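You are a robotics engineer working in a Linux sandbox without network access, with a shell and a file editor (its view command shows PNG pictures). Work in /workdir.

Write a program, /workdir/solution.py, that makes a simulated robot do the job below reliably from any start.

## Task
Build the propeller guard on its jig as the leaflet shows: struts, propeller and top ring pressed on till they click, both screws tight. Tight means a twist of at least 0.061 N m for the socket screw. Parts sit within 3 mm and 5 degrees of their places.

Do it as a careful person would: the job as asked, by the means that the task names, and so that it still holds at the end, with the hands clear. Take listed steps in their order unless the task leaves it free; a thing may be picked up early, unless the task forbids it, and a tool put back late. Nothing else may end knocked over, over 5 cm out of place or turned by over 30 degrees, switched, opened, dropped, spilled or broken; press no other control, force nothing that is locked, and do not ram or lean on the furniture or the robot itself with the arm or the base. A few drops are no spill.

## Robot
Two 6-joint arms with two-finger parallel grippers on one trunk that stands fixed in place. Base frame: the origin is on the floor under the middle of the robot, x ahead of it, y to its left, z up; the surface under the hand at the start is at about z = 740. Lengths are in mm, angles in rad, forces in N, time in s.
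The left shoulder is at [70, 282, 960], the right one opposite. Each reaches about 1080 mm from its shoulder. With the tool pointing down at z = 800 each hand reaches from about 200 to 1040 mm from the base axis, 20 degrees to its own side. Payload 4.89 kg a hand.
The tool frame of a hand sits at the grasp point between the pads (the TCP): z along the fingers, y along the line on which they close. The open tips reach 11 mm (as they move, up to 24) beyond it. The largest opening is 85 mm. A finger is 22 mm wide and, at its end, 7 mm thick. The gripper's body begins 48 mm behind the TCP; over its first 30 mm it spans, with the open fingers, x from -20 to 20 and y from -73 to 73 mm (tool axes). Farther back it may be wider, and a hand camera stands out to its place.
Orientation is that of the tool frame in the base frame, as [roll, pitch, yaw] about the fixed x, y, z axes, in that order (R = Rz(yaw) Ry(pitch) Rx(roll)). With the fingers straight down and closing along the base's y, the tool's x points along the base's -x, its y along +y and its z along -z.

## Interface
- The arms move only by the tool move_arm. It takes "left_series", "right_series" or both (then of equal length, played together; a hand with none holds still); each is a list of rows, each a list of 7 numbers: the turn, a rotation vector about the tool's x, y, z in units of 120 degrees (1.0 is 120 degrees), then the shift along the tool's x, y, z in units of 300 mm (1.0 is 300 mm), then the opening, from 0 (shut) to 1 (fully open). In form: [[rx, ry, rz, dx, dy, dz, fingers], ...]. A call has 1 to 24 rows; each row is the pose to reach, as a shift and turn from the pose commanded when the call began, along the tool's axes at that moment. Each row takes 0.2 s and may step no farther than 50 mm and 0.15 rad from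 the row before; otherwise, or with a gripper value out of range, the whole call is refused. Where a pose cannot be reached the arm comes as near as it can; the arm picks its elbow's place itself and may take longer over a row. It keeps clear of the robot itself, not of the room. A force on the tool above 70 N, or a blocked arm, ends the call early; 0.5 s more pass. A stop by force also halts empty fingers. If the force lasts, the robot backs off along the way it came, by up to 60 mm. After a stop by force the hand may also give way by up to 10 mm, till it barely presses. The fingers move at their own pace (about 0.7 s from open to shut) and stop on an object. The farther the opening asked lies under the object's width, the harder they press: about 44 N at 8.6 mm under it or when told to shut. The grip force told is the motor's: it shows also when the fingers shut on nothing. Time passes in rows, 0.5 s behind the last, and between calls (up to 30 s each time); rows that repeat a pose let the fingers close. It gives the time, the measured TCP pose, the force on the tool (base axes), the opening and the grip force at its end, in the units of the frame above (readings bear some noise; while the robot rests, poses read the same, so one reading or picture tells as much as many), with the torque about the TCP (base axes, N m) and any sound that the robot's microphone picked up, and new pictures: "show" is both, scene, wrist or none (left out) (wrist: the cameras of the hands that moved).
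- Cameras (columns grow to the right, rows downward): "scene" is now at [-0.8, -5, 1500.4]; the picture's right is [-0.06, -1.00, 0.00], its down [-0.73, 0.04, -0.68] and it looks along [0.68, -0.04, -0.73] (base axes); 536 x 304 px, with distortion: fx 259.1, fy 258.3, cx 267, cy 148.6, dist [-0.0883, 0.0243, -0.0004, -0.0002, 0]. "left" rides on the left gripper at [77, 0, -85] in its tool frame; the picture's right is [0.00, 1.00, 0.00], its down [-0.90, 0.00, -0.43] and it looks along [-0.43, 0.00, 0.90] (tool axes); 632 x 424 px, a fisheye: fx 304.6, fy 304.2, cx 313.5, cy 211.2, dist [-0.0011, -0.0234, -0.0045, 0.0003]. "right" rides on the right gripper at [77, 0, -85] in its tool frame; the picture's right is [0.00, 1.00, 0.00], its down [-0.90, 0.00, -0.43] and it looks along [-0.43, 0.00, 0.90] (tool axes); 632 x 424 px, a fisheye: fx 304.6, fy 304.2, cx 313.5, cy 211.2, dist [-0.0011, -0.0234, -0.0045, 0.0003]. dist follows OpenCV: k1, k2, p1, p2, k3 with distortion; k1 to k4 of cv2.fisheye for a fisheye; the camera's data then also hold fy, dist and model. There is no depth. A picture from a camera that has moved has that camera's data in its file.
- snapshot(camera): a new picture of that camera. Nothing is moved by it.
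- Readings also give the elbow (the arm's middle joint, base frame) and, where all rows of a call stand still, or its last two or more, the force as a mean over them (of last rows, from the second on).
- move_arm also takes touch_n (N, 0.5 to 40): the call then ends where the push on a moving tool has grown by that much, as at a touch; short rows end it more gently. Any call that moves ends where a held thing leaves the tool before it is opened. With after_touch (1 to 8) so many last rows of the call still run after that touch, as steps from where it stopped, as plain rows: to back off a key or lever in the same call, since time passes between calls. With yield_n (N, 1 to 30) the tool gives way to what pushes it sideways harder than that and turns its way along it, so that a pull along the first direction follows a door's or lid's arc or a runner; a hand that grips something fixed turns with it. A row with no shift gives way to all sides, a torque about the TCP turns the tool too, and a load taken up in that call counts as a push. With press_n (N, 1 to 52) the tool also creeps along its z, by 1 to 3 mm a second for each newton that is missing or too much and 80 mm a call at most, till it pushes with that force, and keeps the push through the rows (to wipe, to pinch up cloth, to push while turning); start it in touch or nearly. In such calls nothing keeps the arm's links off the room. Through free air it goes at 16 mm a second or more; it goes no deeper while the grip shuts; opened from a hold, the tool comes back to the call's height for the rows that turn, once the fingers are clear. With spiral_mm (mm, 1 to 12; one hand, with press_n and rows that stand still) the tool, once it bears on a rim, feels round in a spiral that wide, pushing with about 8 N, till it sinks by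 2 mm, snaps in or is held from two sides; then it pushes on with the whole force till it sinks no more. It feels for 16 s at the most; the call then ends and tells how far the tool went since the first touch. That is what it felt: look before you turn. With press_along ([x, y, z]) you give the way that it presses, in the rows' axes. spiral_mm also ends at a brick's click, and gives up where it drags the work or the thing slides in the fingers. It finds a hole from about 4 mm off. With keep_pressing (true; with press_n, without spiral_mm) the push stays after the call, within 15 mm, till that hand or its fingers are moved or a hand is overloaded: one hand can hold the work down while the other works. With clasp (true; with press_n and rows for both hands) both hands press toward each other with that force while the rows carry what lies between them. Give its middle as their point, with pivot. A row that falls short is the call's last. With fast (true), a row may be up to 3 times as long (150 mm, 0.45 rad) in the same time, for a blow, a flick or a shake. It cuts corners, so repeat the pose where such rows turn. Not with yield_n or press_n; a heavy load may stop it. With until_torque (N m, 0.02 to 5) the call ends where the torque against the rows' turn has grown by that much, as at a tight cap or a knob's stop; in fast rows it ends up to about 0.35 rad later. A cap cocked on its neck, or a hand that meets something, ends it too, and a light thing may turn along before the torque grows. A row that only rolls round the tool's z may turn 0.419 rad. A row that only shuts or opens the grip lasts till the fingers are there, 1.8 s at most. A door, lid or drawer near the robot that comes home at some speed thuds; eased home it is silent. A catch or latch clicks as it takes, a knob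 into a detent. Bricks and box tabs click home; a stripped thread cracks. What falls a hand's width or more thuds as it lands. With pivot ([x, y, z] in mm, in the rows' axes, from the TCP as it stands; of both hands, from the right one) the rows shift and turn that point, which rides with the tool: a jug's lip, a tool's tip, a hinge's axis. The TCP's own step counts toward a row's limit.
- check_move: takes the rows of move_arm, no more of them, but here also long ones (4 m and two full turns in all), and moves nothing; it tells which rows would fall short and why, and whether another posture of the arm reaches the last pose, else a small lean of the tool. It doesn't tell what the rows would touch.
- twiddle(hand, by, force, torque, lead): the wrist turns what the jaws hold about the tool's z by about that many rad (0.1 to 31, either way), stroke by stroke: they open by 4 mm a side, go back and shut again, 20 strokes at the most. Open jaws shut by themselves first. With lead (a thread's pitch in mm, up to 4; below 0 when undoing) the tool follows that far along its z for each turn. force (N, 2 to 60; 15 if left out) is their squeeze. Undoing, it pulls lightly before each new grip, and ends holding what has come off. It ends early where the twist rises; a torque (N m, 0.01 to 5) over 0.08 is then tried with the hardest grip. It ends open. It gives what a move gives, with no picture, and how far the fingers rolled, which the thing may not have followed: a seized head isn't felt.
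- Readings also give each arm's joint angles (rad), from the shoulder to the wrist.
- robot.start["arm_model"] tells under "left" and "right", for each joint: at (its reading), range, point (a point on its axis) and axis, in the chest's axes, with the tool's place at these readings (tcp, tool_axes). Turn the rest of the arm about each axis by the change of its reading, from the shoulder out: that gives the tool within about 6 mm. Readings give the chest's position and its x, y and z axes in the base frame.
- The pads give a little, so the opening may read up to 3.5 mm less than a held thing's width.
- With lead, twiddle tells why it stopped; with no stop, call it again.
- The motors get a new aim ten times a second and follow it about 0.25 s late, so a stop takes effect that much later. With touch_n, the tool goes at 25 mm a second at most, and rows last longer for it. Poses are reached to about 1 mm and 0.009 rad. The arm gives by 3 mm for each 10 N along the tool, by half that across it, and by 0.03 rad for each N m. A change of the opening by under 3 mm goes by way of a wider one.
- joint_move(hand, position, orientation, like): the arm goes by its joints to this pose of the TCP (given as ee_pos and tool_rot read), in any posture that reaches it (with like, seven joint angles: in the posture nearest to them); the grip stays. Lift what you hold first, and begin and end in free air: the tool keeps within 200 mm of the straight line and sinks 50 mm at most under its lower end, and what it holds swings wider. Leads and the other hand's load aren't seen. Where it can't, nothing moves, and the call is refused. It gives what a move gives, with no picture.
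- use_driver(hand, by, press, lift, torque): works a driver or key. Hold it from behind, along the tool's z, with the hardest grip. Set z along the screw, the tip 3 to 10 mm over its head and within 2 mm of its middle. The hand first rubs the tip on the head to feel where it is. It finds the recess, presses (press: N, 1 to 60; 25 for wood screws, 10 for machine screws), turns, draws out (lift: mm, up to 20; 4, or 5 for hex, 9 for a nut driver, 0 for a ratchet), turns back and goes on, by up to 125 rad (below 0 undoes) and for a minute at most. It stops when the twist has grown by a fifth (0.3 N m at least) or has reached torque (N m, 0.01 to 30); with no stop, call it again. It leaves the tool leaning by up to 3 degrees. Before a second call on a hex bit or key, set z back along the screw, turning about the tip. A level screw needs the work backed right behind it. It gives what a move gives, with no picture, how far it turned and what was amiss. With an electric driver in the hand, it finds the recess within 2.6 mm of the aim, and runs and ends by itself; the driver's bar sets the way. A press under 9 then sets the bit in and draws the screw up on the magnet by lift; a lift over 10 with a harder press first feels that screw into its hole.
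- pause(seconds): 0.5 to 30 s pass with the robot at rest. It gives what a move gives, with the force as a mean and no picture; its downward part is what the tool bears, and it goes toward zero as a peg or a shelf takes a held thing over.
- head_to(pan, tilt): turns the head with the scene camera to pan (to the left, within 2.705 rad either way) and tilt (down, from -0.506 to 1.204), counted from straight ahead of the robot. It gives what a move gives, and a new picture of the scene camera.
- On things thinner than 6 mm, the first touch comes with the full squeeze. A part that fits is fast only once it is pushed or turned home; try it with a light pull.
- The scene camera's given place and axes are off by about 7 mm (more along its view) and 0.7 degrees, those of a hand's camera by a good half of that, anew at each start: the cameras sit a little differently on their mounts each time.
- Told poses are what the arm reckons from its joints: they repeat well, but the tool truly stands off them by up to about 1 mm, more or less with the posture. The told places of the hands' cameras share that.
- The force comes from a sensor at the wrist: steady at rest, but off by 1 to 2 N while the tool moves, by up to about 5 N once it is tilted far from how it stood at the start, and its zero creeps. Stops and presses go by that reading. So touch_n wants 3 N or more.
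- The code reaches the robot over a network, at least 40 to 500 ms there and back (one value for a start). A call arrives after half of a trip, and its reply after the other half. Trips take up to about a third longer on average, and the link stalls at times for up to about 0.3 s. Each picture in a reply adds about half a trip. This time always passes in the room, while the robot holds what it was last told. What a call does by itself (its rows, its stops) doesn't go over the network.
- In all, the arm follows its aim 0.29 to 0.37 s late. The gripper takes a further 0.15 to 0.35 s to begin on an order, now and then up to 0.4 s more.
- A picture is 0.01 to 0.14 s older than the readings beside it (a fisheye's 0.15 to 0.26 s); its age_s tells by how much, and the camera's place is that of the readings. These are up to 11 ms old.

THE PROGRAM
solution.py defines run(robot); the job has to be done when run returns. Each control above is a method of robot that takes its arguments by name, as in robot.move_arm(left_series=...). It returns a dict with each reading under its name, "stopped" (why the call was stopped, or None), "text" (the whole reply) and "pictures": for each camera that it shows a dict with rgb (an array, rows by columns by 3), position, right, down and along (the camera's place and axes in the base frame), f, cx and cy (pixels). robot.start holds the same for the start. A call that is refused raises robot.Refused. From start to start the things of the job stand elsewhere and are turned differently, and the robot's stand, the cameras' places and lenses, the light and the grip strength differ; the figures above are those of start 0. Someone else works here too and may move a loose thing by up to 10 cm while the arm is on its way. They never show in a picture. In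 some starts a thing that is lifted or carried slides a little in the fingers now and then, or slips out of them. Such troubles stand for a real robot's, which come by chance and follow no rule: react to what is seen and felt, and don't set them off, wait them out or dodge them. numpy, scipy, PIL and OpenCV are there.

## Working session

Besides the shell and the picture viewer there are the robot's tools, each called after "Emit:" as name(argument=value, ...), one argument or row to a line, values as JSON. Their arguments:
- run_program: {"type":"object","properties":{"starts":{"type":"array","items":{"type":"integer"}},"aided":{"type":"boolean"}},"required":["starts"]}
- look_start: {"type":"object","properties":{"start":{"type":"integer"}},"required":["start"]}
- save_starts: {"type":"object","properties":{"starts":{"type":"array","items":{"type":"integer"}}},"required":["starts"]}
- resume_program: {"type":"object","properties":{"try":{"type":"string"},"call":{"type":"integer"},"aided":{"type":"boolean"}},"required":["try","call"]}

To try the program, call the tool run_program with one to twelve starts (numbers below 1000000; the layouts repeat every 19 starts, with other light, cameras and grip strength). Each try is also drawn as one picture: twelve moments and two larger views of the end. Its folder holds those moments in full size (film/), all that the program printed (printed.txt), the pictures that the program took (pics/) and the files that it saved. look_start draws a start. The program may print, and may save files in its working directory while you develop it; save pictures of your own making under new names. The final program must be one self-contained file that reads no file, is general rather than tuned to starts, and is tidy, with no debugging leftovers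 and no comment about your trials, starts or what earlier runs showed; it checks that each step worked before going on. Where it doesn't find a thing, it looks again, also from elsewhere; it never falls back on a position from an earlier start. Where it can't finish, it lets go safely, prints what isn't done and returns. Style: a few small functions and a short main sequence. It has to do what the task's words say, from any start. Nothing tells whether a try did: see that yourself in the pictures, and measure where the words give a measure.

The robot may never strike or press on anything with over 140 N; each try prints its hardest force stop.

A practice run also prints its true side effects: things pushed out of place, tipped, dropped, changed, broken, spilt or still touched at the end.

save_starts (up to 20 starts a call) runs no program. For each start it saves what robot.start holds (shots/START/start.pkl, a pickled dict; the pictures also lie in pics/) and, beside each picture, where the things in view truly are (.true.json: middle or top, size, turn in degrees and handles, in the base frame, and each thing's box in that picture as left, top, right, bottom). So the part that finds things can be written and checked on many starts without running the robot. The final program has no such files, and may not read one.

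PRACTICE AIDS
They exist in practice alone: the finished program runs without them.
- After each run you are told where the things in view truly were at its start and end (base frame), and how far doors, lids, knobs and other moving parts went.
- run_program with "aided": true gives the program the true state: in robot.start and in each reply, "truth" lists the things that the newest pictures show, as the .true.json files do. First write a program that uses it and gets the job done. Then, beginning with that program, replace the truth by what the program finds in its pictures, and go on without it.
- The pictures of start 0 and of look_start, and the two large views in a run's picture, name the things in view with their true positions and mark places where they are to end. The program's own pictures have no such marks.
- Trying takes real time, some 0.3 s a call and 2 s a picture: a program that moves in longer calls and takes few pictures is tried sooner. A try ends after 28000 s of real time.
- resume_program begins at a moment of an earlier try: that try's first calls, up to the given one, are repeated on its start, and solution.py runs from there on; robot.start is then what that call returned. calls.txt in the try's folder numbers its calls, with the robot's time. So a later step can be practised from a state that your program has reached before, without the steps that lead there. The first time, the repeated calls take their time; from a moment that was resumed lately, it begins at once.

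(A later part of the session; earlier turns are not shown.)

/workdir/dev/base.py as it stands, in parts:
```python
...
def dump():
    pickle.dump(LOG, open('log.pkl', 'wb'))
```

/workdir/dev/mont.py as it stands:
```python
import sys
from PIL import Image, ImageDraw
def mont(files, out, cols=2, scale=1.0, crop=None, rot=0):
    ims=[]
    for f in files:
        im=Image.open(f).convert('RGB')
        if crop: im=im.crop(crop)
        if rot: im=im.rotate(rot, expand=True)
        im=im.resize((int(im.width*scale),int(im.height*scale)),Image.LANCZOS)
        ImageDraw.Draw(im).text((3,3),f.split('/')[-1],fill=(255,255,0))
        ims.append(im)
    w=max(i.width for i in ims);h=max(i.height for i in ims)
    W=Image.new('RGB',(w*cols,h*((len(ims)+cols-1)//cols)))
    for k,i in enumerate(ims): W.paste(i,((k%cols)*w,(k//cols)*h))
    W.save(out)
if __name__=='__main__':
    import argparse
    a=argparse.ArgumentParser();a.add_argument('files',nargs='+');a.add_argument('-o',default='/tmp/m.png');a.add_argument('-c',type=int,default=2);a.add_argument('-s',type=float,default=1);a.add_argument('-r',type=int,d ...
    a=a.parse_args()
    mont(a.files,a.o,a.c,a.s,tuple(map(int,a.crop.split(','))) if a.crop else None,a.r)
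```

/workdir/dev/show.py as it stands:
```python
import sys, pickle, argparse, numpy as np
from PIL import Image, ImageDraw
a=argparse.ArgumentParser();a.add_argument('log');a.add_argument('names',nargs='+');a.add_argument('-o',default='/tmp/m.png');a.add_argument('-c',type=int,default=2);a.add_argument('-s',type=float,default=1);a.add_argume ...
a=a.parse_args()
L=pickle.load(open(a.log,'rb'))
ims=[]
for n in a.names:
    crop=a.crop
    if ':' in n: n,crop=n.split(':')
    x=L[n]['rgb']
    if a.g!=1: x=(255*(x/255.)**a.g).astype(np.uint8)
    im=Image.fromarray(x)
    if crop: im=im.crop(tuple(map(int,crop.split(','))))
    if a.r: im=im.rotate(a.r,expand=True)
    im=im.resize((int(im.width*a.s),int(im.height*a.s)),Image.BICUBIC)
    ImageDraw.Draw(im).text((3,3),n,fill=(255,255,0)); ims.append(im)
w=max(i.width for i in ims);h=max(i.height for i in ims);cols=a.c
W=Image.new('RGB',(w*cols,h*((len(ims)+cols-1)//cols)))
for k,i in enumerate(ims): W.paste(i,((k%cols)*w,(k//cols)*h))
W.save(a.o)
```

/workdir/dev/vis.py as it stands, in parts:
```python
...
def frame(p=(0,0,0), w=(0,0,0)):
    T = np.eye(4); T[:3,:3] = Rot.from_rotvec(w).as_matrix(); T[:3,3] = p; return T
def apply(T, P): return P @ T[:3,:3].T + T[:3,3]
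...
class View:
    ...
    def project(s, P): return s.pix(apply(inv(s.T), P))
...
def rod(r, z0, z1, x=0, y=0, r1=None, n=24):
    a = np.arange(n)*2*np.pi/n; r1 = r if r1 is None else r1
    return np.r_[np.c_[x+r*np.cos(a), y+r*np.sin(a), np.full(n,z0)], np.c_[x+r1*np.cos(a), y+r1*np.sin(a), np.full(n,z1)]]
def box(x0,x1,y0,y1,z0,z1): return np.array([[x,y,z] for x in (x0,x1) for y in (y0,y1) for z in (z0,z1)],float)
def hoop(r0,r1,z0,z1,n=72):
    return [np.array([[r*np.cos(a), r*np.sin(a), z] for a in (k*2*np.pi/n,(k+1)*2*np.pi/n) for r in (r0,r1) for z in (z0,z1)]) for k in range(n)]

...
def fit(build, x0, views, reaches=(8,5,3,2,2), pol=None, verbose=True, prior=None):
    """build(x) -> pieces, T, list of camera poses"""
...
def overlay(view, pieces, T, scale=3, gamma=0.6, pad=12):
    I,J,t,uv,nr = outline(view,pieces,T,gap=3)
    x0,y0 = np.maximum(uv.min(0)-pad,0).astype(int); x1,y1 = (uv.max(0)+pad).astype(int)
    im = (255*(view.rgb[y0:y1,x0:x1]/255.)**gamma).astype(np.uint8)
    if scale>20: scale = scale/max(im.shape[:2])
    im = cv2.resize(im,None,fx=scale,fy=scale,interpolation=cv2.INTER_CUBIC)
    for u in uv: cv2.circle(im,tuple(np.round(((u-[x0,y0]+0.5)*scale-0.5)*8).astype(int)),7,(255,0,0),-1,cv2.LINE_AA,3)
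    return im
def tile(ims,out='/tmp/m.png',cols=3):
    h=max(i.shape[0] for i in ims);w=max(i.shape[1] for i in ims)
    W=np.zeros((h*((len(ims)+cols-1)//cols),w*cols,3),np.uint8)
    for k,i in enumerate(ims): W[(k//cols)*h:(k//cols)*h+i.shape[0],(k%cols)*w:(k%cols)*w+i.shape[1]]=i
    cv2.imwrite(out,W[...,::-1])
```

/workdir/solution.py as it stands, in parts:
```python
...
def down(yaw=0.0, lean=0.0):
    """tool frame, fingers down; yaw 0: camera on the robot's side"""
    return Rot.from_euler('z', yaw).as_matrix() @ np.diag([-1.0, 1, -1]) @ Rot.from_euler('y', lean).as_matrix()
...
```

```bash
cd /workdir; cat > dev/cal2.py <<'E'
import sys; sys.path.insert(0,'/workdir/dev')
from vis import *
import pickle
np.set_printoptions(precision=2,suppress=True,linewidth=170)
L=pickle.load(open('/workdir/runs/004_start0/log.pkl','rb'))
def lower(g):
    r0,r1,t,R,rs,h=g
    return hoop(r0,r1,0,t)+[rod(rs,0,h,R*np.cos(a),R*np.sin(a)) for a in np.arange(6)*np.pi/3]
right=('cal_right','clamp','tube2','prop','key','peg')
for side in ('left','right'):
    names=[n for n in L if n.startswith(right)==(side=='right')]
    vs=[View(L[n]) for n in names]
    A=np.concatenate([np.c_[v.told[:3,:3],np.eye(3)] for v in vs]); b=np.concatenate([v.told[:3,3]-L[n]['p'] for n,v in zip(names,vs)])
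    x=np.linalg.lstsq(A,b,rcond=None)[0]; print(side,x,'rms',(A@x-b).std())
    Rm=Rot.from_matrix([L[n]['R'].T@v.told[:3,:3] for n,v in zip(names,vs)]).mean(); print(np.round(Rm.as_matrix(),4).tolist(), Rm.apply(x[:3]))
    for n,e in list(zip(names,(b-A@x).reshape(-1,3)+x[3:]))[8::2]: print('  ',n,L[n]['p'],e)
    names=[n for n in L if n.startswith('cal_'+side)]
    views=[View(L[n]) for n in names]
    g0=[93.8,108,2,100.2,8.7,11.4]
    base=[]
    for n,v in zip(names,views):
        T=v.told.copy(); T[:3,3]=L[n]['p']+T[:3,:3]@x[:3]; base.append(T)
    def build(x): return lower(g0), frame(x[:3],x[3:6]), [b@frame(x[6:9],x[9:12]) for b in base]
    x=fit(build,[763,0,748,0,0,0]+[0]*6,views,reaches=(14,10,6,4,2,2),pol=(.6,.6,.3)); print(x[:3],x[3:6]*1000,x[6:9],x[9:]*1000)
E
time python3 dev/cal2.py
```

```text
left [   0.07  -32.89 -109.43    0.49    0.05    0.95] rms 0.15402231012580037
[[0.0002, -0.9025, -0.4307], [1.0, -0.0001, 0.0007], [-0.0007, -0.4307, 0.9025]] [ 76.81  -0.01 -84.6 ]
   cal_left8 [762.9   0.2 850.2] [0.72 0.16 0.65]
   cal_left10 [762.7  -0.7 900. ] [ 0.53 -0.    0.82]
   leaf0 [ 990.9   17.7 1010.3] [0.41 0.13 1.1 ]
   leaf2 [1040.   149.6  944.5] [ 0.64 -0.15  1.05]
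   leaf4 [1012.6   49.9  929.7] [0.49 0.01 0.99]
   leaf6 [995.7 199.8 870. ] [0.47 0.17 1.01]
   strut1 [569.7 249.9 884.9] [ 0.5  -0.12  0.7 ]
   screw0 [761.1 170.8 785.6] [ 0.28 -0.05  1.08]
   mid0 [789.2 289.5 790.5] [ 0.26 -0.08  0.88]
   mid2 [809.7 327.6 785. ] [0.53 0.07 1.21]
   sock0 [659.5  -0.2 785. ] [0.43 0.05 1.02]
   tube1 [587.2  90.5 799.7] [ 0.3  -0.06  0.67]
median |res| ['0.17', '0.22', '0.13', '0.13', '0.17', '0.13', '0.19', '0.16', '0.13', '0.24', '0.18', '0.14'] n [429, 412, 418, 418, 433, 412, 383, 418, 414, 421, 330, 335]
[763.14   0.35 748.47] [0.73 0.01 0.73] [-0.66 -1.27  2.04] [-4.4   4.56  3.65]
right [  -0.01  -32.91 -109.38   -0.05    1.13    0.64] rms 0.1595179724441224
[[0.0002, -0.9025, -0.4308], [1.0, -0.0001, 0.0006], [-0.0005, -0.4308, 0.9025]] [ 76.81  -0.07 -84.53]
   cal_right8 [762.9   0.3 850. ] [0.19 1.14 0.51]
   cal_right10 [763.1  -0.5 900. ] [0.13 1.35 0.4 ]
   clamp0 [ 585.4 -215.8  798.9] [-0.24  1.17  0.84]
   clamp2 [ 640.  -216.1  800.2] [0.08 1.06 0.57]
   prop0 [ 849.7 -388.   800. ] [0.01 1.1  0.72]
   prop2 [ 849.3 -387.9  800. ] [0.02 1.18 0.57]
   peg0 [ 589.7 -310.3  790.5] [0.07 1.12 0.85]
median |res| ['0.15', '0.17', '0.26', '0.16', '0.25', '0.16', '0.19', '0.12', '0.15', '0.24', '0.17', '0.14'] n [423, 418, 419, 416, 424, 410, 374, 419, 415, 418, 309, 328]
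[763.19   0.16 748.46] [ 0.49  2.25 -3.59] [ 3.69  4.76 10.8 ] [1.62 5.3  4.44]
real	0m3.665s
user	0m6.155s
sys	0m0.270s
```

```bash
cd /workdir; cat > dev/geo0.py <<'E'
import sys; sys.path.insert(0,'/workdir/dev')
from vis import *
import pickle, json
from PIL import Image
np.set_printoptions(precision=2,suppress=True,linewidth=170)
L=pickle.load(open('/workdir/runs/004_start0/log.pkl','rb'))
import glob
for f in glob.glob('/workdir/runs/002_start0/pics/*_*.json'):
    d=json.load(open(f)); n=f.split('/')[-1][:-5]
    if 'scene' in n: continue
    d['rgb']=np.array(Image.open(f[:-5]+'.png').convert('RGB')); L[n]=d
M=pickle.load(open('/workdir/dev/mount0.pkl','rb'))
B={'left':[0.49,0.05,0.95],'right':[-0.05,1.13,0.64]}
def V(n):
    side='right' if n.startswith(('cal_right','clamp','tube2','prop','key','peg')) or n.endswith('right') else 'left'
    d=dict(L[n]); d['position']=np.array(d['position'])-B[side]
    return View(d,M[side])
def gfit(name,model,g0,pose0,names,pol,free=(0,1,2,5),reaches=(6,4,3,2,2),w=0.05):
    views=[V(n) for n in names]; cams=[v.T.copy() for v in views]; keys=list(g0); pose0=np.array(pose0,float); free=list(free)
    def build(x):
        p=pose0.copy(); p[free]=x[:len(free)]
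        return model(**dict(zip(keys,x[len(free):]))), frame(p[:3],p[3:]), cams
    x=fit(build,list(pose0[free])+list(g0.values()),views,reaches,pol,prior=np.r_[[0.01]*len(free),[w]*len(keys)])
    print(name,x[:len(free)],{k:round(float(v),2) for k,v in zip(keys,x[len(free):])})
    return views,build(x)[0],build(x)[1]
def rect(v,T,z,x0,x1,y0,y1,res=0.1,gamma=0.5,grid=10):
    X,Y=np.meshgrid(np.arange(x0,x1,res),np.arange(y1,y0,-res))
    uv=v.project(apply(T,np.stack([X,Y,np.full_like(X,z)],-1))).astype(np.float32)
    im=cv2.remap((255*(v.rgb/255.)**gamma).astype(np.uint8),uv[...,0],uv[...,1],cv2.INTER_CUBIC)
    for gx in np.arange(np.ceil(x0/grid)*grid,x1,grid):
        for gy in np.arange(np.ceil(y0/grid)*grid,y1,grid):
            cv2.drawMarker(im,(int(round((gx-x0)/res)),int(round((y1-gy)/res))),(255,255,0) if gx and gy else (255,0,0),cv2.MARKER_CROSS,7)
    return im
E
cat > dev/geo1.py <<'E'
from geo0 import *
A6=np.arange(6)*np.pi/3
def mid(r0,r1,t,R,rb,w1,w2,bx,by,bh,cx,cy0,cy1,ch):
    return hoop(r0,r1,0,t)+[rod(rb,0,t,R*np.cos(a),R*np.sin(a)) for a in A6]+[box(-95,95,-w1,w1,0,t),box(-w2,w2,-96,96,0,t),box(-bx,bx,-by,by,0,bh),box(-cx,cx,cy0,cy1,0,ch)]
vs,pc,T=gfit('mid',mid,dict(r0=94,r1=107.5,t=3,R=100.5,rb=9,w1=6,w2=10,bx=36,by=20,bh=16,cx=12,cy0=-106,cy1=-96,ch=15),[789,328,740,0,0,-0.07],['056_left','062_left','068_left','mid0','mid1','mid2','mid3'],(.5,.7,.3))
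pickle.dump(T,open('/tmp/Tmid.pkl','wb'))
ims=[overlay(vs[k],pc,T,520) for k in (1,3,4)]
def top(r0,r1,t,R,rb,rc,h):
    return hoop(r0,r1,0,t)+[rod(rb,0,t,R*np.cos(a),R*np.sin(a)) for a in A6]+[rod(rc,t,h,R*np.cos(a),R*np.sin(a)) for a in A6]
vs,pc,T=gfit('top',top,dict(r0=94,r1=107.5,t=3,R=100.5,rb=9,rc=8,h=13),[790,-344,740,0,0,0.157],['113_right','118_right','124_right','prop0','prop1','prop2'],None)
ims+=[overlay(vs[k],pc,T,520) for k in (1,)]
def clamp(bx,by,bh,rm,hm,rs,hs): return [box(-bx,bx,-by,by,0,bh),rod(rm,bh,hm),rod(rs,hm,hs)]
vs,pc,T=gfit('clamp',clamp,dict(bx=36,by=20,bh=11,rm=17,hm=33,rs=2.5,hs=43),[585,-216,740,0,0,-0.19],['101_right','107_right','clamp0','clamp1','clamp2','peg0'],None)
pickle.dump(T,open('/tmp/Tclamp.pkl','wb'))
ims+=[overlay(vs[k],pc,T,400) for k in (2,3)]
tile(ims)
def struts(r0,h0,r1,h1,r2,h2,r3,h3,pitch):
    return [p for k in range(6) for y in [(k-2.5)*pitch] for p in (rod(r0,12,h0,0,y),rod(r1,h0,h1,0,y),rod(r2,h1,h2,0,y),rod(r2,h2,h3,0,y,r1=r3))]
vs,pc,T=gfit('struts',struts,dict(r0=6.5,h0=45,r1=5,h1=100,r2=3.5,h2=107,r3=2,h3=110,pitch=45.1),[593,294.7,747,0,0,0],['080_left','strut0','strut1','strut2'],None,free=(0,1))
ims=[overlay(vs[k],pc,T,1100) for k in (1,)]
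def screw(r,h0,rh,h1): return [rod(r,0,h0),rod(rh,h0,h1)]
vs,pc,T=gfit('screw',screw,dict(r=2.5,h0=16,rh=4.25,h1=21),[777,171,740,0,0,0],['074_left','screw0','screw1','mid3','062_left'],None,free=(0,1),reaches=(3,2,2))
ims+=[overlay(vs[k],pc,T,400,gamma=1) for k in (1,)]
def tube(r,l,rc,lc): return [rod(r,-l/2,l/2-lc)[:,[2,0,1]],rod(rc,l/2-lc,l/2)[:,[2,0,1]]]
vs,pc,T=gfit('tube',tube,dict(r=8,l=170,rc=12,lc=20),[587,20,760,0,0,-1.571],['086_left','092_left','tube0','tube1','tube2'],None)
def key(l,w,z0,z1,r): return [box(-w,w,-l,l,z0,z1),rod(r,35,z0)]
vs,pc,T=gfit('key',key,dict(l=30,w=8,z0=87,z1=103,r=2.2),[885,-172,745,0,0,0],['130_right','136_right','key0','clamp0'],None,free=(0,1,5))
tile(ims,'/tmp/m2.png',2)
E
cd dev; time python3 geo1.py
```

```text
median |res| ['0.32', '0.21', '0.17', '0.24', '0.26', '0.22', '0.40'] n [551, 615, 552, 603, 573, 600, 303]
mid [788.69 327.82 740.1   -0.07] {'r0': 93.98, 'r1': 108.16, 't': 2.76, 'R': 101.03, 'rb': 9.57, 'w1': 6.12, 'w2': 11.04, 'bx': 36.05, 'by': 20.11, 'bh': 14.92, 'cx': 12.1, 'cy0': -107.07, 'cy1': -94.8, 'ch': 14.47}
median |res| ['0.29', '0.20', '0.26', '0.25', '0.19', '0.17'] n [413, 403, 321, 290, 311, 310]
top [ 790.46 -343.82  740.24    0.16] {'r0': 93.88, 'r1': 108.04, 't': 2.12, 'R': 101.06, 'rb': 9.57, 'rc': 7.86, 'h': 12.21}
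median |res| ['0.30', '0.31', '0.23', '0.16', '0.29', '0.28'] n [72, 95, 121, 129, 126, 109]
clamp [ 584.65 -216.02  740.33   -0.2 ] {'bx': 36.01, 'by': 19.98, 'bh': 12.03, 'rm': 17.33, 'hm': 33.02, 'rs': 2.47, 'hs': 41.76}
median |res| ['0.35', '0.31', '0.29', '0.35'] n [419, 501, 627, 436]
struts [593.02 294.94] {'r0': 6.38, 'h0': 38.65, 'r1': 4.4, 'h1': 100.62, 'r2': 3.02, 'h2': 108.32, 'r3': -0.62, 'h3': 110.4, 'pitch': 45.02}
median |res| ['0.30', '0.37', '0.53', '0.75', '0.92'] n [30, 38, 31, 34, 35]
screw [777.35 170.9 ] {'r': 2.07, 'h0': 15.67, 'rh': 3.91, 'h1': 19.4}
median |res| ['0.32', '0.40', '0.31', '0.73', '0.40'] n [155, 179, 188, 80, 83]
tube [587.53  20.37 760.11  -1.57] {'r': 7.83, 'l': 169.9, 'rc': 11.97, 'lc': 19.3}
median |res| ['0.15', '0.41', '0.16', '0.26'] n [93, 73, 115, 48]
key [ 883.58 -172.2    -0.  ] {'l': 28.67, 'w': 5.92, 'z0': 85.95, 'z1': 102.01, 'r': 1.95}
real	0m4.018s
user	0m6.667s
sys	0m0.128s
```

View /tmp/m.png

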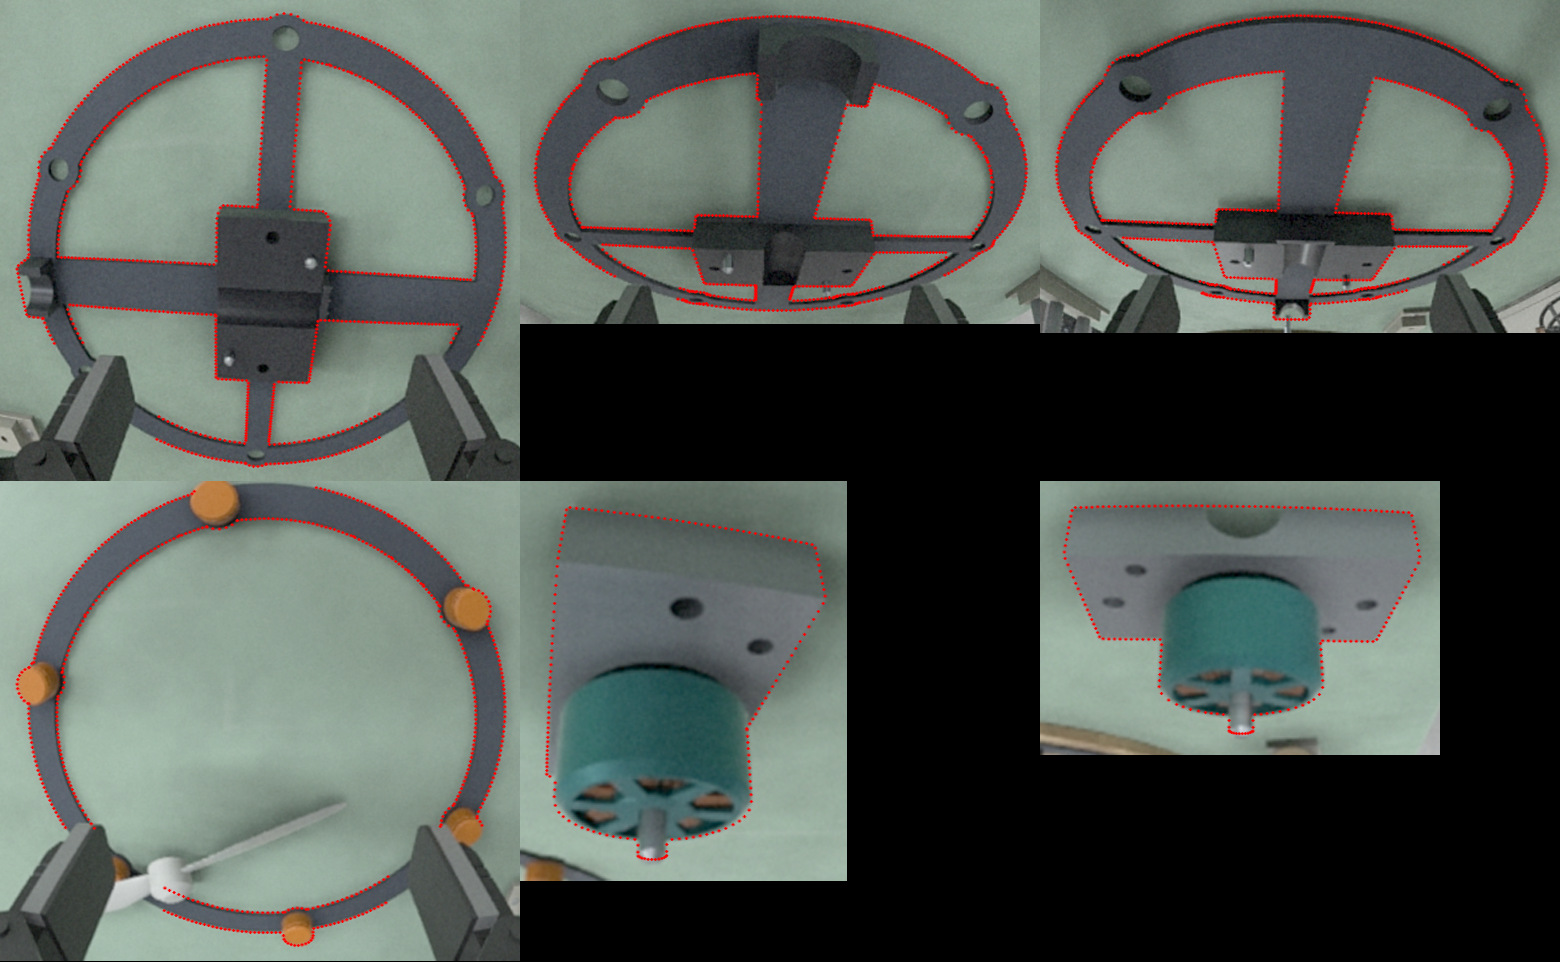

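View /tmp/m2.png

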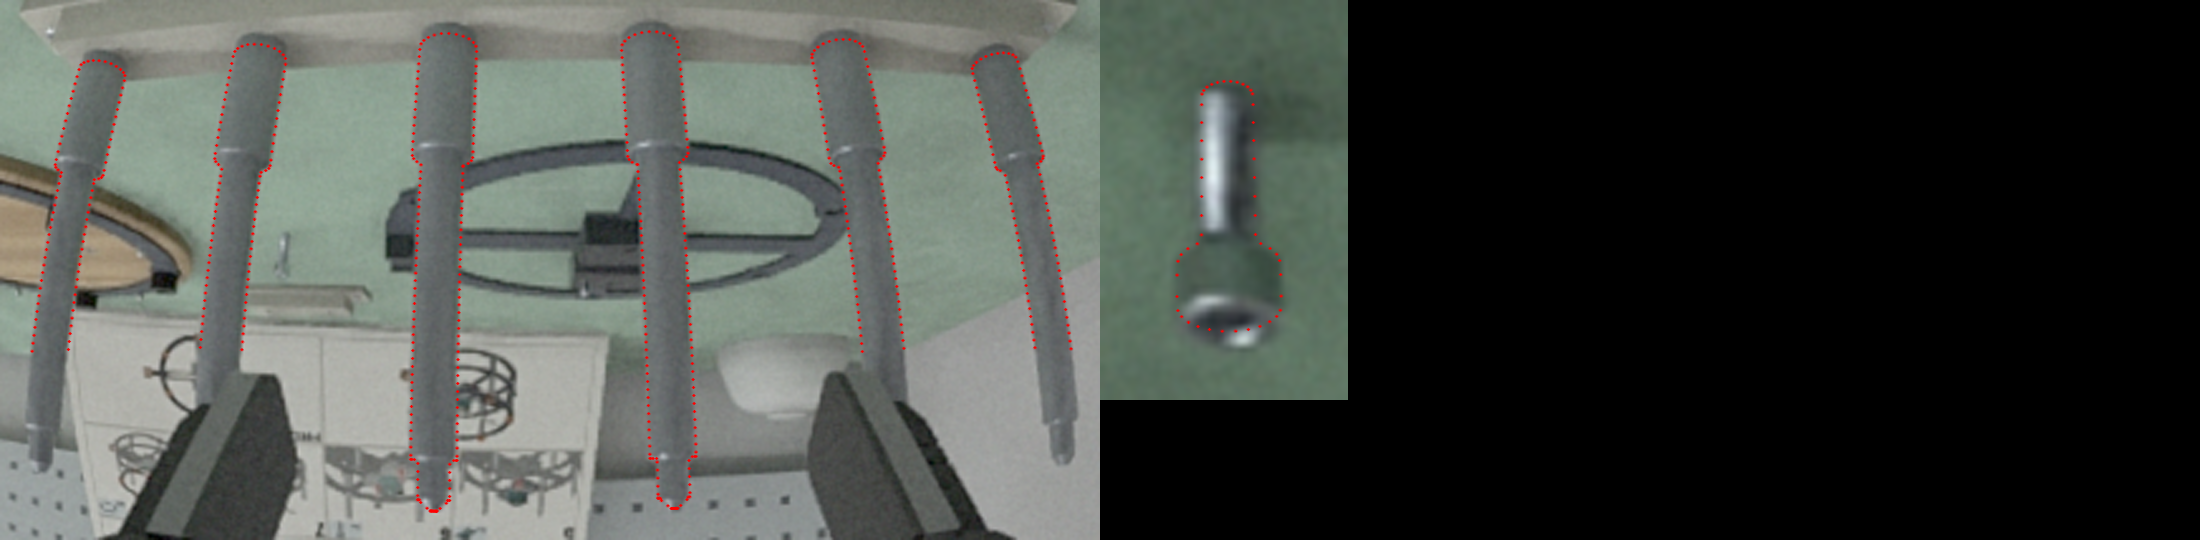

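```bash
cd /workdir/dev; cat > geo2.py <<'E'
from geo0 import *
Tm=pickle.load(open('/tmp/Tmid.pkl','rb')); Tc=pickle.load(open('/tmp/Tclamp.pkl','rb'))
ims=[rect(V('068_left'),Tm,15,-40,40,-30,30,0.16,0.4), rect(V('mid2'),Tm,15,-40,40,-30,30,0.16,0.4),rect(V('clamp2'),Tc,12,-40,40,-30,30,0.16,0.7),rect(V('107_right'),Tc,12,-40,40,-30,30,0.16,0.7),
 rect(V('062_left'),Tm,2.8,-116,-86,-15,15,0.08,0.6,5), rect(V('cal_left1'),frame([763.1,0.3,748.5]),11.4,-116,-86,-15,15,0.08,0.35,5)]
tile(ims,cols=3)
E
python3 geo2.py
```

```text
(no output)
```

View /tmp/m.png

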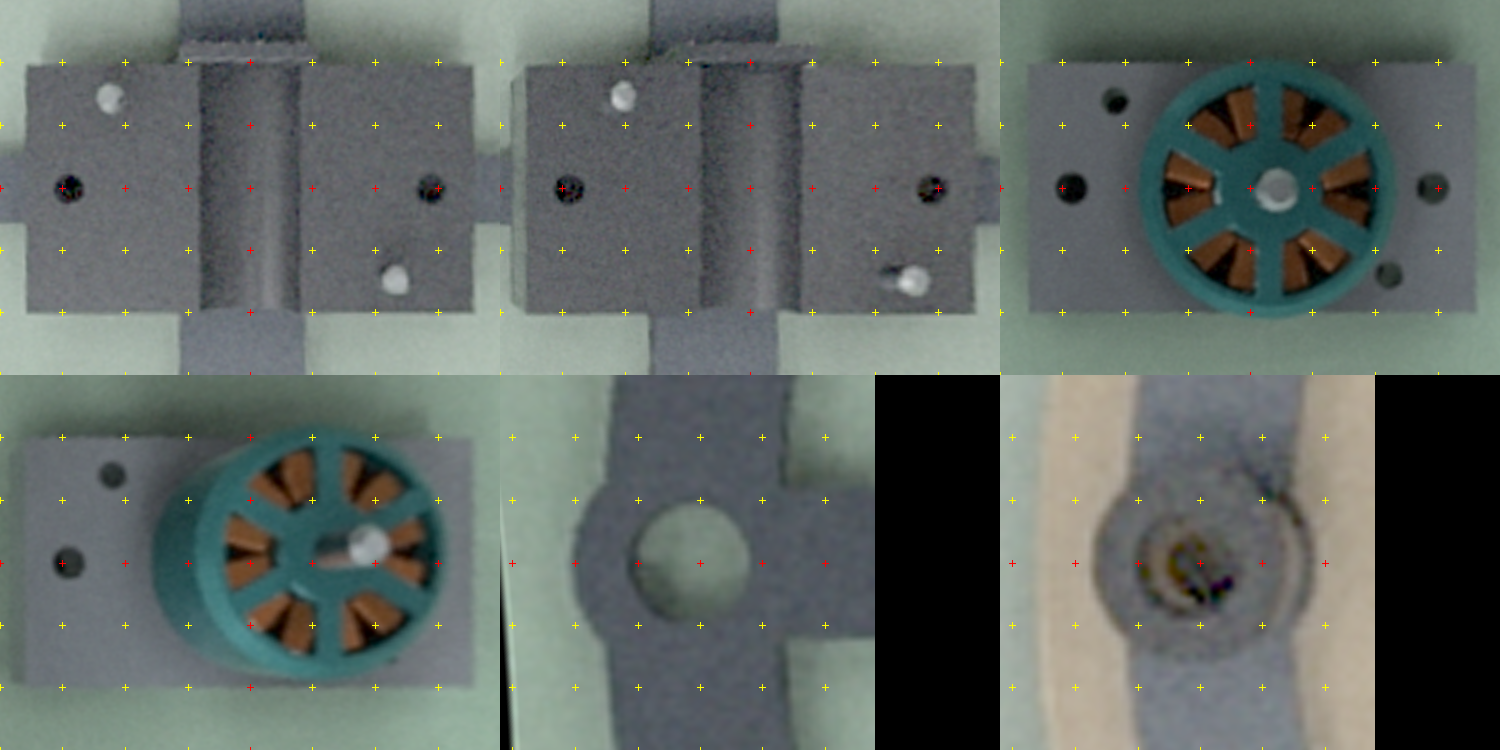

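```bash
cd /workdir
cat > dev/arm.py <<'E'
import numpy as np, cv2, pickle, sys
from scipy.spatial.transform import Rotation as Rot
np.set_printoptions(precision=2,suppress=True,linewidth=170)
inv=np.linalg.inv
def pose(p, yaw=0.0, lean=0.0, roll=0.0):
    T=np.eye(4); T[:3,3]=p
    T[:3,:3]=Rot.from_euler('z', yaw).as_matrix() @ np.diag([-1.0, 1, -1]) @ Rot.from_euler('y', lean).as_matrix()@ Rot.from_euler('x', roll).as_matrix()
    return T
def up(T,dz,dx=0,dy=0):
    T=T.copy(); T[:3,3]+=[dx,dy,dz]; return T
LOG = {}
class Arm:
    def __init__(s, robot, side, grip=1.0):
        s.r, s.side = robot, side
        s.take(robot.start); s.grip = grip; s.cmd=s.T.copy()
    def take(s, o):
        s.o = o; s.T=np.eye(4)
        s.T[:3,3] = o[s.side + '_ee_pos']
        s.T[:3,:3] = Rot.from_euler('xyz', o[s.side + '_tool_rot']).as_matrix()
        s.p=s.T[:3,3]; s.F=np.array(o[s.side+'_wrist_force']); s.M=np.array(o[s.side+'_wrist_torque']); s.w=o[s.side+'_gripper_width']
        return o
    def err(s,T):
        return np.r_[s.p-T[:3,3], Rot.from_matrix(s.T[:3,:3]@T[:3,:3].T).as_rotvec()*1000]
    def tell(s,tag=''):
        tail=s.o['text'].split('head pan')[-1].split('\n',1)[-1].replace('\n',' | ')
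        print(f"{tag} t={s.o['time']} p={s.p} err={s.err(s.cmd)} F={s.F} M={s.M} w={s.w} g={s.o[s.side+'_grasp_force']} stop={s.o['stopped']} [{tail}]")
    def go(s, T, grip=None, step=45, hold=0, **kw):
        if grip is not None: s.grip = grip
        while True:
            D=inv(s.cmd)@T; d=D[:3,3]; w = Rot.from_matrix(D[:3,:3]).as_rotvec()
            n = int(max(np.linalg.norm(d) / step, np.linalg.norm(w) / 0.14)) + 1
            m = min(n, 24-hold)
            rows = [[*(w * k / n / (2 * np.pi / 3)), *(d * k / n / 300), s.grip] for k in range(1, m + 1)]
            o = s.take(s.r.move_arm(**{s.side + '_series': rows+rows[-1:]*hold}, **kw))
            D[:3,:3]=Rot.from_rotvec(w*m/n).as_matrix(); D[:3,3]=d*m/n; s.cmd=s.cmd@D
            if o['stopped'] or 'press_n' in kw:
                s.cmd=s.T.copy(); return o
            if m == n: return o
    def fine(s,T,n=3,**kw):
        s.go(T,hold=2,**kw)
        for k in range(n):
            e=s.err(T)
            if np.abs(e[:3]).max()<0.25 and np.abs(e[3:]).max()<2: break
            s.cmd=s.T.copy(); s.go(T,hold=2)
        print('   fine',k,s.err(T))
    def fingers(s,mm):
        return s.go(s.cmd,grip=min(1,mm/85),hold=4)
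    def pause(s,t=0.5): return s.take(s.r.pause(seconds=t))
    def snap(s, name):
        s.pause()
        o = s.r.snapshot(camera=s.side)
        LOG[name] = dict(o['pictures'][s.side], p=s.p, R=s.T[:3,:3], side=s.side, w=s.w, truth=o.get('truth'))
        pickle.dump(LOG, open('log.pkl', 'wb'))
        return o
    def via(s, T, z=930, **kw):
        s.go(up(s.cmd,max(0,z-s.cmd[2,3]))); s.go(up(T,max(0,z-T[2,3])),**kw); s.go(T)
def truth(o,name):
    for t in o.get('truth') or []:
        if name in t['name']: print('   truth',t['name'],t['centre'],t['yaw'],t['tilt'],t['foot_top_z'])
E
cat dev/arm.py > solution.py; cat >> solution.py <<'E'

def run(robot):
    import os; print(os.getcwd(), os.path.exists('/workdir/dev/mount0.pkl'))
    L, R = Arm(robot, 'left'), Arm(robot, 'right')
    # pictures of the left hand
    L.go(pose([600,100,1000],0)); L.tell('move'); L.pause(); L.tell('pause'); L.pause(2); L.tell('pause')
    R.go(pose([600,-60,1010],np.pi/2,-1.1)); R.tell('move'); R.snap('hand_side'); R.tell()
    L.go(pose([600,100,1000],np.pi/2)); L.tell('turn')
    for w in (85,40,10):
        L.fingers(w); L.tell('fingers'); R.snap(f'hand_{w}')
    R.go(pose([600,-400,1080],0))
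    J=np.array([763.1,0.2])
    for k in range(6):
        a=[0,-1,1,-2,2,3][k]*np.pi/3
        S=pose([593,294.94+(k-2.5)*45,747+80],-np.pi/2)
        L.via(up(S,60),grip=25/85); L.tell('above')
        L.fine(S); L.fingers(0); L.tell('grip')
        L.go(up(S,25),step=10); L.go(up(S,70)); L.tell('lift')
        if k==0: L.snap('held_strut')
        G=pose([*(J+101*np.array([np.cos(a),np.sin(a)])),760+80+3],-np.pi/2)
        L.via(up(G,30),z=960)
        L.fine(G)
        if k==0: L.snap('held_strut2')
        L.go(up(G,-16),step=3,touch_n=4); L.tell('touch')
        L.go(L.cmd,hold=6,press_n=[10,20,30,30,40,40][k]); L.tell('press')
        if k<2:
            for f in (20,30,40): L.go(L.cmd,hold=6,press_n=f); L.tell(f'press{f}')
        L.fingers(25); L.tell('open'); L.go(up(L.cmd,70))
    L.via(pose([763,0,960],0),grip=1); truth(L.snap('struts'),'strut')
E
```

```text
(no output)
```

Emit:
run_program(
  starts=[0],
  aided=true,
)

```text
start 0: the program ran to its end; ended at 282 s after 158 calls; force stops 0; side effects: none; picture: runs/005_start0/film.png
truly, at the start (base frame, mm): spoked middle ring middle [789.0, 328.0, 751.0], turned -94.0 degrees; carbon arm tube middle [587.0, 20.0, 760.0], turned -90.0 degrees; motor clamp middle [585.0, -216.0, 761.0], turned -101.0 degrees; guard strut middle [593.0, 408.0, 802.0], turned -90.0 degrees; guard strut middle [593.0, 362.0, 802.0], turned -90.0 degrees; guard strut middle [593.0, 317.0, 802.0], turned -90.0 degrees; guard strut middle [593.0, 272.0, 802.0], turned -90.0 degrees; guard strut middle [593.0, 227.0, 802.0], turned -90.0 degrees; guard strut middle [593.0, 182.0, 802.0], turned -90.0 degrees; socket screw middle [825.0, -149.0, 750.0], turned -173.0 degrees; socket screw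 middle [777.0, 171.0, 750.0], turned 120.0 degrees; white propeller middle [850.0, -388.0, 755.0], turned 113.0 degrees; top guard ring middle [790.0, -344.0, 747.0], turned -81.0 degrees; lower guard ring middle [763.0, 0.0, 754.0], turned -90.0 degrees; red hex key middle [885.0, -172.0, 797.0], turned -90.0 degrees
truly, at the end (base frame, mm): spoked middle ring middle [789.0, 328.0, 751.0], turned -94.0 degrees; carbon arm tube middle [587.0, 20.0, 760.0], turned -90.0 degrees; motor clamp middle [585.0, -216.0, 761.0], turned -101.0 degrees; guard strut middle [662.0, 0.0, 807.0], turned -89.0 degrees; guard strut middle [712.0, 88.0, 807.0], turned -90.0 degrees; guard strut middle [713.0, -87.0, 807.0], turned -90.0 degrees; guard strut middle [813.0, 88.0, 807.0], turned -90.0 degrees; guard strut middle [814.0, -87.0, 807.0], turned -90.0 degrees; guard strut middle [864.0, 0.0, 807.0], turned -90.0 degrees; socket screw middle [825.0, -149.0, 750.0], turned -173.0 degrees; socket screw middle [777.0, 171.0, 750.0], turned 120.0 degrees; white propeller middle [850.0, -388.0, 755.0], turned 113.0 degrees; top guard ring middle [790.0, -344.0, 747.0], turned -81.0 degrees; lower guard ring middle [763.0, 0.0, 754.0], turned -90.0 degrees; red hex key middle [885.0, -172.0, 797.0], turned -90.0 degrees; leaflet middle [1066.0, 115.0, 873.0], turned -100.0 degrees
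4 p=[712.7  87.1 831.6] err=[0. 0. 0. 0. 0. 0.] F=[ 0.2 -1.3 -0.8] M=[0.13 0.17 0.01] w=8.9 g=43.6 stop=stopped in row 6 (left hand): the force on the tool changed by as much as was asked; the commanded pose now lies on the row's line, as far along as the tool got [heard: snap | stopped in row 6 (left hand): the force on the tool changed by as much as was asked; the commanded pose now lies on the row's line, as far along as the tool got]
press t=232.7 p=[712.9  87.3 814.4] err=[0. 0. 0. 0. 0. 0.] F=[-6.5 -0.2 24.5] M=[0.02 0.43 0.  ] w=8.9 g=44.3 stop=None [, tilt: [-0.059, 0.819]]
open t=235.8 p=[712.9  87.2 814.4] err=[-0.  -0.1  0.  -0.   1.  -0. ] F=[ 0.3 -0.8  0. ] M=[0.11 0.08 0.01] w=25.2 g=0.0 stop=None [, tilt: [-0.059, 0.819]]
above t=242.2 p=[593.3 407.4 876.9] err=[  0.3   -0.04 -10.1   -0.     5.59   1.2 ] F=[0.6 0.1 0.6] M=[0.   0.09 0.02] w=25.2 g=0.1 stop=None [, tilt: [-0.059, 0.819]]
   fine 2 [ 0.1   0.16 -0.3   0.02  5.59 -6.8 ]
grip t=251.0 p=[593.2 407.6 827.4] err=[ 0.2   0.16  0.4   0.02  5.59 -6.8 ] F=[ 0.6 -0.2  0. ] M=[ 0.05  0.11 -0.01] w=8.9 g=44.0 stop=None [, tilt: [-0.059, 0.819]]
lift t=253.9 p=[593.1 407.8 896.9] err=[ 0.1   0.36 -0.1   0.02  5.59 -6.8 ] F=[ 0.4  0.4 -0.6] M=[-0.02  0.08 -0.02] w=8.9 g=43.0 stop=None [, tilt: [-0.059, 0.819]]
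   fine 2 [-0.6  -0.   -0.1   0.   -3.59  2.2 ]
touch t=267.5 p=[661.5   0.4 832.1] err=[0. 0. 0. 0. 0. 0.] F=[ 0.3  0.4 -0.5] M=[-0.01  0.    0.  ] w=8.9 g=43.7 stop=stopped in row 6 (left hand): the force on the tool changed by as much as was asked; the commanded pose now lies on the row's line, as far along as the tool got [heard: snap | stopped in row 6 (left hand): the force on the tool changed by as much as was asked; the commanded pose now lies on the row's line, as far along as the tool got]
press t=269.8 p=[661.7  -1.  814.7] err=[0. 0. 0. 0. 0. 0.] F=[-6.5  0.9 24.7] M=[0.13 0.29 0.03] w=8.9 g=43.7 stop=None [, tilt: [-0.059, 0.819]]
open t=273.0 p=[661.9  -1.1 814.7] err=[ 0.2 -0.1  0.  -0.  -0.  -0. ] F=[-0.3  0.2 -0.1] M=[-0.03 -0.02  0.01] w=25.2 g=0.0 stop=None [, tilt: [-0.059, 0.819]]
   truth guard strut [662.0, 0.0, 807.0] -89.0 0 [752.0, 862.0]
   truth guard strut [712.0, 88.0, 807.0] -90.0 0 [752.0, 862.0]
   truth guard strut [713.0, -87.0, 807.0] -90.0 0 [752.0, 862.0]
   truth guard strut [813.0, 88.0, 807.0] -90.0 0 [752.0, 862.0]
   truth guard strut [814.0, -87.0, 807.0] -90.0 0 [752.0, 862.0]
   truth guard strut [864.0, 0.0, 807.0] -90.0 0 [752.0, 862.0]
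```

```bash
cd /workdir; sed -e 's/stopped in row \([0-9]*\) (left hand): the force on the tool changed by as much as was asked; the commanded pose now lies on the row.s line, as far along as the tool got/TOUCH\1/g' -e 's/, tilt: \[-0.059, 0.819\]//' runs/005_start0/printed.txt | cut -c1-200 | grep -v '^open\|^grip\|^lift' | head -52; python3 dev/show.py runs/005_start0/log.pkl hand_side hand_85 hand_40 hand_10 held_strut held_strut2 -c 3 -s 0.8 -g 0.7
```

```text
/workdir/runs/005_start0 True
move t=2.0 p=[ 600.2   99.4 1000.2] err=[ 0.2  -0.6   0.2   3.59  0.    1.59] F=[0.4 1.6 1.1] M=[-0.22  0.08  0.01] w=85.1 g=0.0 stop=None []
pause t=3.3 p=[ 600.4   99.9 1000.3] err=[ 0.4  -0.1   0.3  -0.59 -0.    0.59] F=[0.1 1.  1.7] M=[-0.11  0.03  0.02] w=85.1 g=0.0 stop=None []
pause t=6.1 p=[ 600.4   99.9 1000.3] err=[ 0.4  -0.1   0.3  -0.59 -0.    0.59] F=[-0.4  1.   1.3] M=[-0.11 -0.05  0.01] w=85.1 g=0.1 stop=None []
move t=9.8 p=[ 600.3  -59.8 1010.1] err=[ 0.3   0.2   0.1   2.03 -5.69 -2.43] F=[-2.5 -3.  -0.7] M=[ 0.28 -0.08 -0.33] w=85.1 g=0.0 stop=None []
 t=11.0 p=[ 600.2  -60.1 1009.8] err=[ 0.2  -0.1  -0.2   1.01 -4.8  -4.65] F=[-2.3 -3.  -0.9] M=[ 0.3  -0.06 -0.29] w=85.1 g=0.1 stop=None []
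turn t=14.7 p=[ 600.4   99.8 1000.5] err=[ 0.4  -0.2   0.5   0.    1.59 -0.2 ] F=[0.3 0.6 1.1] M=[-0.09  0.07 -0.02] w=85.1 g=0.1 stop=None []
fingers t=16.6 p=[ 600.4   99.8 1000.6] err=[ 0.4  -0.2   0.6   0.    1.59 -2.2 ] F=[0.4 0.4 1. ] M=[-0.05  0.07 -0.01] w=85.1 g=0.1 stop=None []
fingers t=20.8 p=[ 600.4   99.8 1000.6] err=[ 0.4  -0.2   0.6   0.    1.59 -2.2 ] F=[0.2 0.4 0.7] M=[-0.03  0.05 -0.01] w=40.3 g=0.1 stop=None []
fingers t=25.0 p=[ 600.4   99.8 1000.6] err=[ 0.4  -0.2   0.6   0.    1.59 -2.2 ] F=[ 0.3 -0.1  0.6] M=[0.03 0.07 0.  ] w=9.2 g=0.0 stop=None []
above t=38.1 p=[593.6 181.9 887. ] err=[ 0.6  -0.54  0.   -3.    3.59  2.2 ] F=[ 0.5 -0.2  1.5] M=[0.04 0.11 0.01] w=25.2 g=0.0 stop=None []
   fine 2 [-0.2  -0.34  0.5  -4.02 -5.58 -5.79]
   fine 2 [ 0.7  -0.7  -0.1  -3.01 -4.59 -4.79]
touch t=66.5 p=[864.   -0.4 832.9] err=[0. 0. 0. 0. 0. 0.] F=[-0.8 -0.1  1.8] M=[ 0.03 -0.02  0.02] w=8.9 g=44.2 stop=TOUCH6 [TOUCH6]
press t=68.8 p=[864.1  -0.5 831.9] err=[0. 0. 0. 0. 0. 0.] F=[-3.2  1.  10.3] M=[-0.03  0.08  0.  ] w=8.9 g=43.5 stop=None [heard: snap]
press20 t=71.1 p=[863.9  -0.5 831.8] err=[0. 0. 0. 0. 0. 0.] F=[-1.8  1.6 19.3] M=[-0.05  0.24  0.01] w=8.9 g=43.8 stop=None []
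press30 t=73.4 p=[864.1  -0.7 823.9] err=[0. 0. 0. 0. 0. 0.] F=[-2.3  1.3 25.4] M=[0.01 0.33 0.01] w=8.9 g=44.0 stop=None []
press40 t=75.7 p=[864.   -1.  814.3] err=[0. 0. 0. 0. 0. 0.] F=[-5.9  0.6 39.2] M=[0.07 0.4  0.03] w=8.9 g=43.9 stop=None []
above t=87.2 p=[594.6 227.2 866.8] err=[  1.6   -0.24 -20.2    4.98  12.6    3.24] F=[-0.5  0.5  1.4] M=[-0.05 -0.05  0.01] w=25.2 g=0.1 stop=None []
   fine 2 [-0.6  -0.84 -0.8   4.    1.6   3.21]
   fine 2 [-0.3  -0.53 -0.3  -0.    0.41  1.2 ]
touch t=112.7 p=[813.2 -87.8 830.9] err=[0. 0. 0. 0. 0. 0.] F=[ 0.1 -1.1  0.4] M=[-0.02  0.    0.01] w=8.9 g=43.2 stop=TOUCH6 [heard: snap | TOUCH6]
press t=114.9 p=[813.2 -87.8 830.6] err=[0. 0. 0. 0. 0. 0.] F=[-1.5 -2.2 19. ] M=[0.13 0.19 0.02] w=8.9 g=43.5 stop=None []
press20 t=117.3 p=[813.2 -87.7 830.6] err=[0. 0. 0. 0. 0. 0.] F=[-1.6 -1.9 19.4] M=[0.08 0.19 0.02] w=8.9 g=43.2 stop=None []
press30 t=119.5 p=[813.5 -87.6 823.3] err=[0. 0. 0. 0. 0. 0.] F=[-5.   0.5 24.4] M=[-0.06  0.15  0.01] w=8.9 g=43.5 stop=None []
press40 t=121.9 p=[813.5 -87.8 814.1] err=[0. 0. 0. 0. 0. 0.] F=[-7.5  1.5 38.6] M=[0.08 0.31 0.02] w=8.9 g=43.7 stop=None []
above t=131.9 p=[593.4 273.3 866.5] err=[  0.4    0.86 -20.5    5.     3.6    1.21] F=[-0.3  0.1  1.1] M=[ 0.01 -0.02  0.02] w=25.2 g=0.1 stop=None []
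   fine 2 [ 0.   -0.14  0.3  -3.   -5.59  1.21]
   fine 2 [-0.7   0.63 -0.3  -5.   -7.6   1.22]
touch t=156.0 p=[813.2  87.7 832.2] err=[0. 0. 0. 0. 0. 0.] F=[ 0.6 -1.  -1.1] M=[-0.04  0.04  0.02] w=8.9 g=43.6 stop=TOUCH6 [heard: snap | TOUCH6]
press t=158.3 p=[813.2  87.6 825.9] err=[0. 0. 0. 0. 0. 0.] F=[-5.1 -1.2 24.7] M=[0.07 0.44 0.02] w=8.9 g=43.9 stop=None []
above t=167.6 p=[594.  318.3 875.3] err=[  1.     0.86 -11.7    5.02   3.57  -8.79] F=[-0.2  0.2  0.8] M=[-0.02 -0.01 -0.02] w=25.2 g=0.0 stop=None []
   fine 2 [ 0.3   0.46 -0.3  -5.   -5.59  0.22]
   fine 2 [ 0.2   0.47  0.4  -3.    1.59  0.2 ]
touch t=192.7 p=[712.6 -87.  831.5] err=[0. 0. 0. 0. 0. 0.] F=[ 0.3 -0.4  0.3] M=[ 0.01  0.04 -0.02] w=8.9 g=43.4 stop=TOUCH6 [heard: snap | TOUCH6]
press t=194.9 p=[712.8 -87.7 825.7] err=[0. 0. 0. 0. 0. 0.] F=[-4.4  0.4 24. ] M=[ 0.08 -0.02  0.02] w=8.9 g=44.0 stop=None []
above t=204.2 p=[592.3 362.4 874.9] err=[ -0.7   -0.04 -12.1    2.     3.59   0.21] F=[-0.3 -0.1  0.5] M=[ 0.   -0.02  0.  ] w=25.2 g=0.0 stop=None []
   fine 2 [ 0.5  -0.54 -0.1   2.    1.59  0.21]
   fine 2 [-0.3  -0.07 -0.2  -4.   -3.6   1.21]
touch t=230.4 p=[712.7  87.1 831.6] err=[0. 0. 0. 0. 0. 0.] F=[ 0.2 -1.3 -0.8] M=[0.13 0.17 0.01] w=8.9 g=43.6 stop=TOUCH6 [heard: snap | TOUCH6]
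press t=232.7 p=[712.9  87.3 814.4] err=[0. 0. 0. 0. 0. 0.] F=[-6.5 -0.2 24.5] M=[0.02 0.43 0.  ] w=8.9 g=44.3 stop=None []
above t=242.2 p=[593.3 407.4 876.9] err=[  0.3   -0.04 -10.1   -0.     5.59   1.2 ] F=[0.6 0.1 0.6] M=[0.   0.09 0.02] w=25.2 g=0.1 stop=None []
   fine 2 [ 0.1   0.16 -0.3   0.02  5.59 -6.8 ]
   fine 2 [-0.6  -0.   -0.1   0.   -3.59  2.2 ]
touch t=267.5 p=[661.5   0.4 832.1] err=[0. 0. 0. 0. 0. 0.] F=[ 0.3  0.4 -0.5] M=[-0.01  0.    0.  ] w=8.9 g=43.7 stop=TOUCH6 [heard: snap | TOUCH6]
press t=269.8 p=[661.7  -1.  814.7] err=[0. 0. 0. 0. 0. 0.] F=[-6.5  0.9 24.7] M=[0.13 0.29 0.03] w=8.9 g=43.7 stop=None []
   truth guard strut [662.0, 0.0, 807.0] -89.0 0 [752.0, 862.0]
   truth guard strut [712.0, 88.0, 807.0] -90.0 0 [752.0, 862.0]
   truth guard strut [713.0, -87.0, 807.0] -90.0 0 [752.0, 862.0]
   truth guard strut [813.0, 88.0, 807.0] -90.0 0 [752.0, 862.0]
   truth guard strut [814.0, -87.0, 807.0] -90.0 0 [752.0, 862.0]
   truth guard strut [864.0, 0.0, 807.0] -90.0 0 [752.0, 862.0]
```

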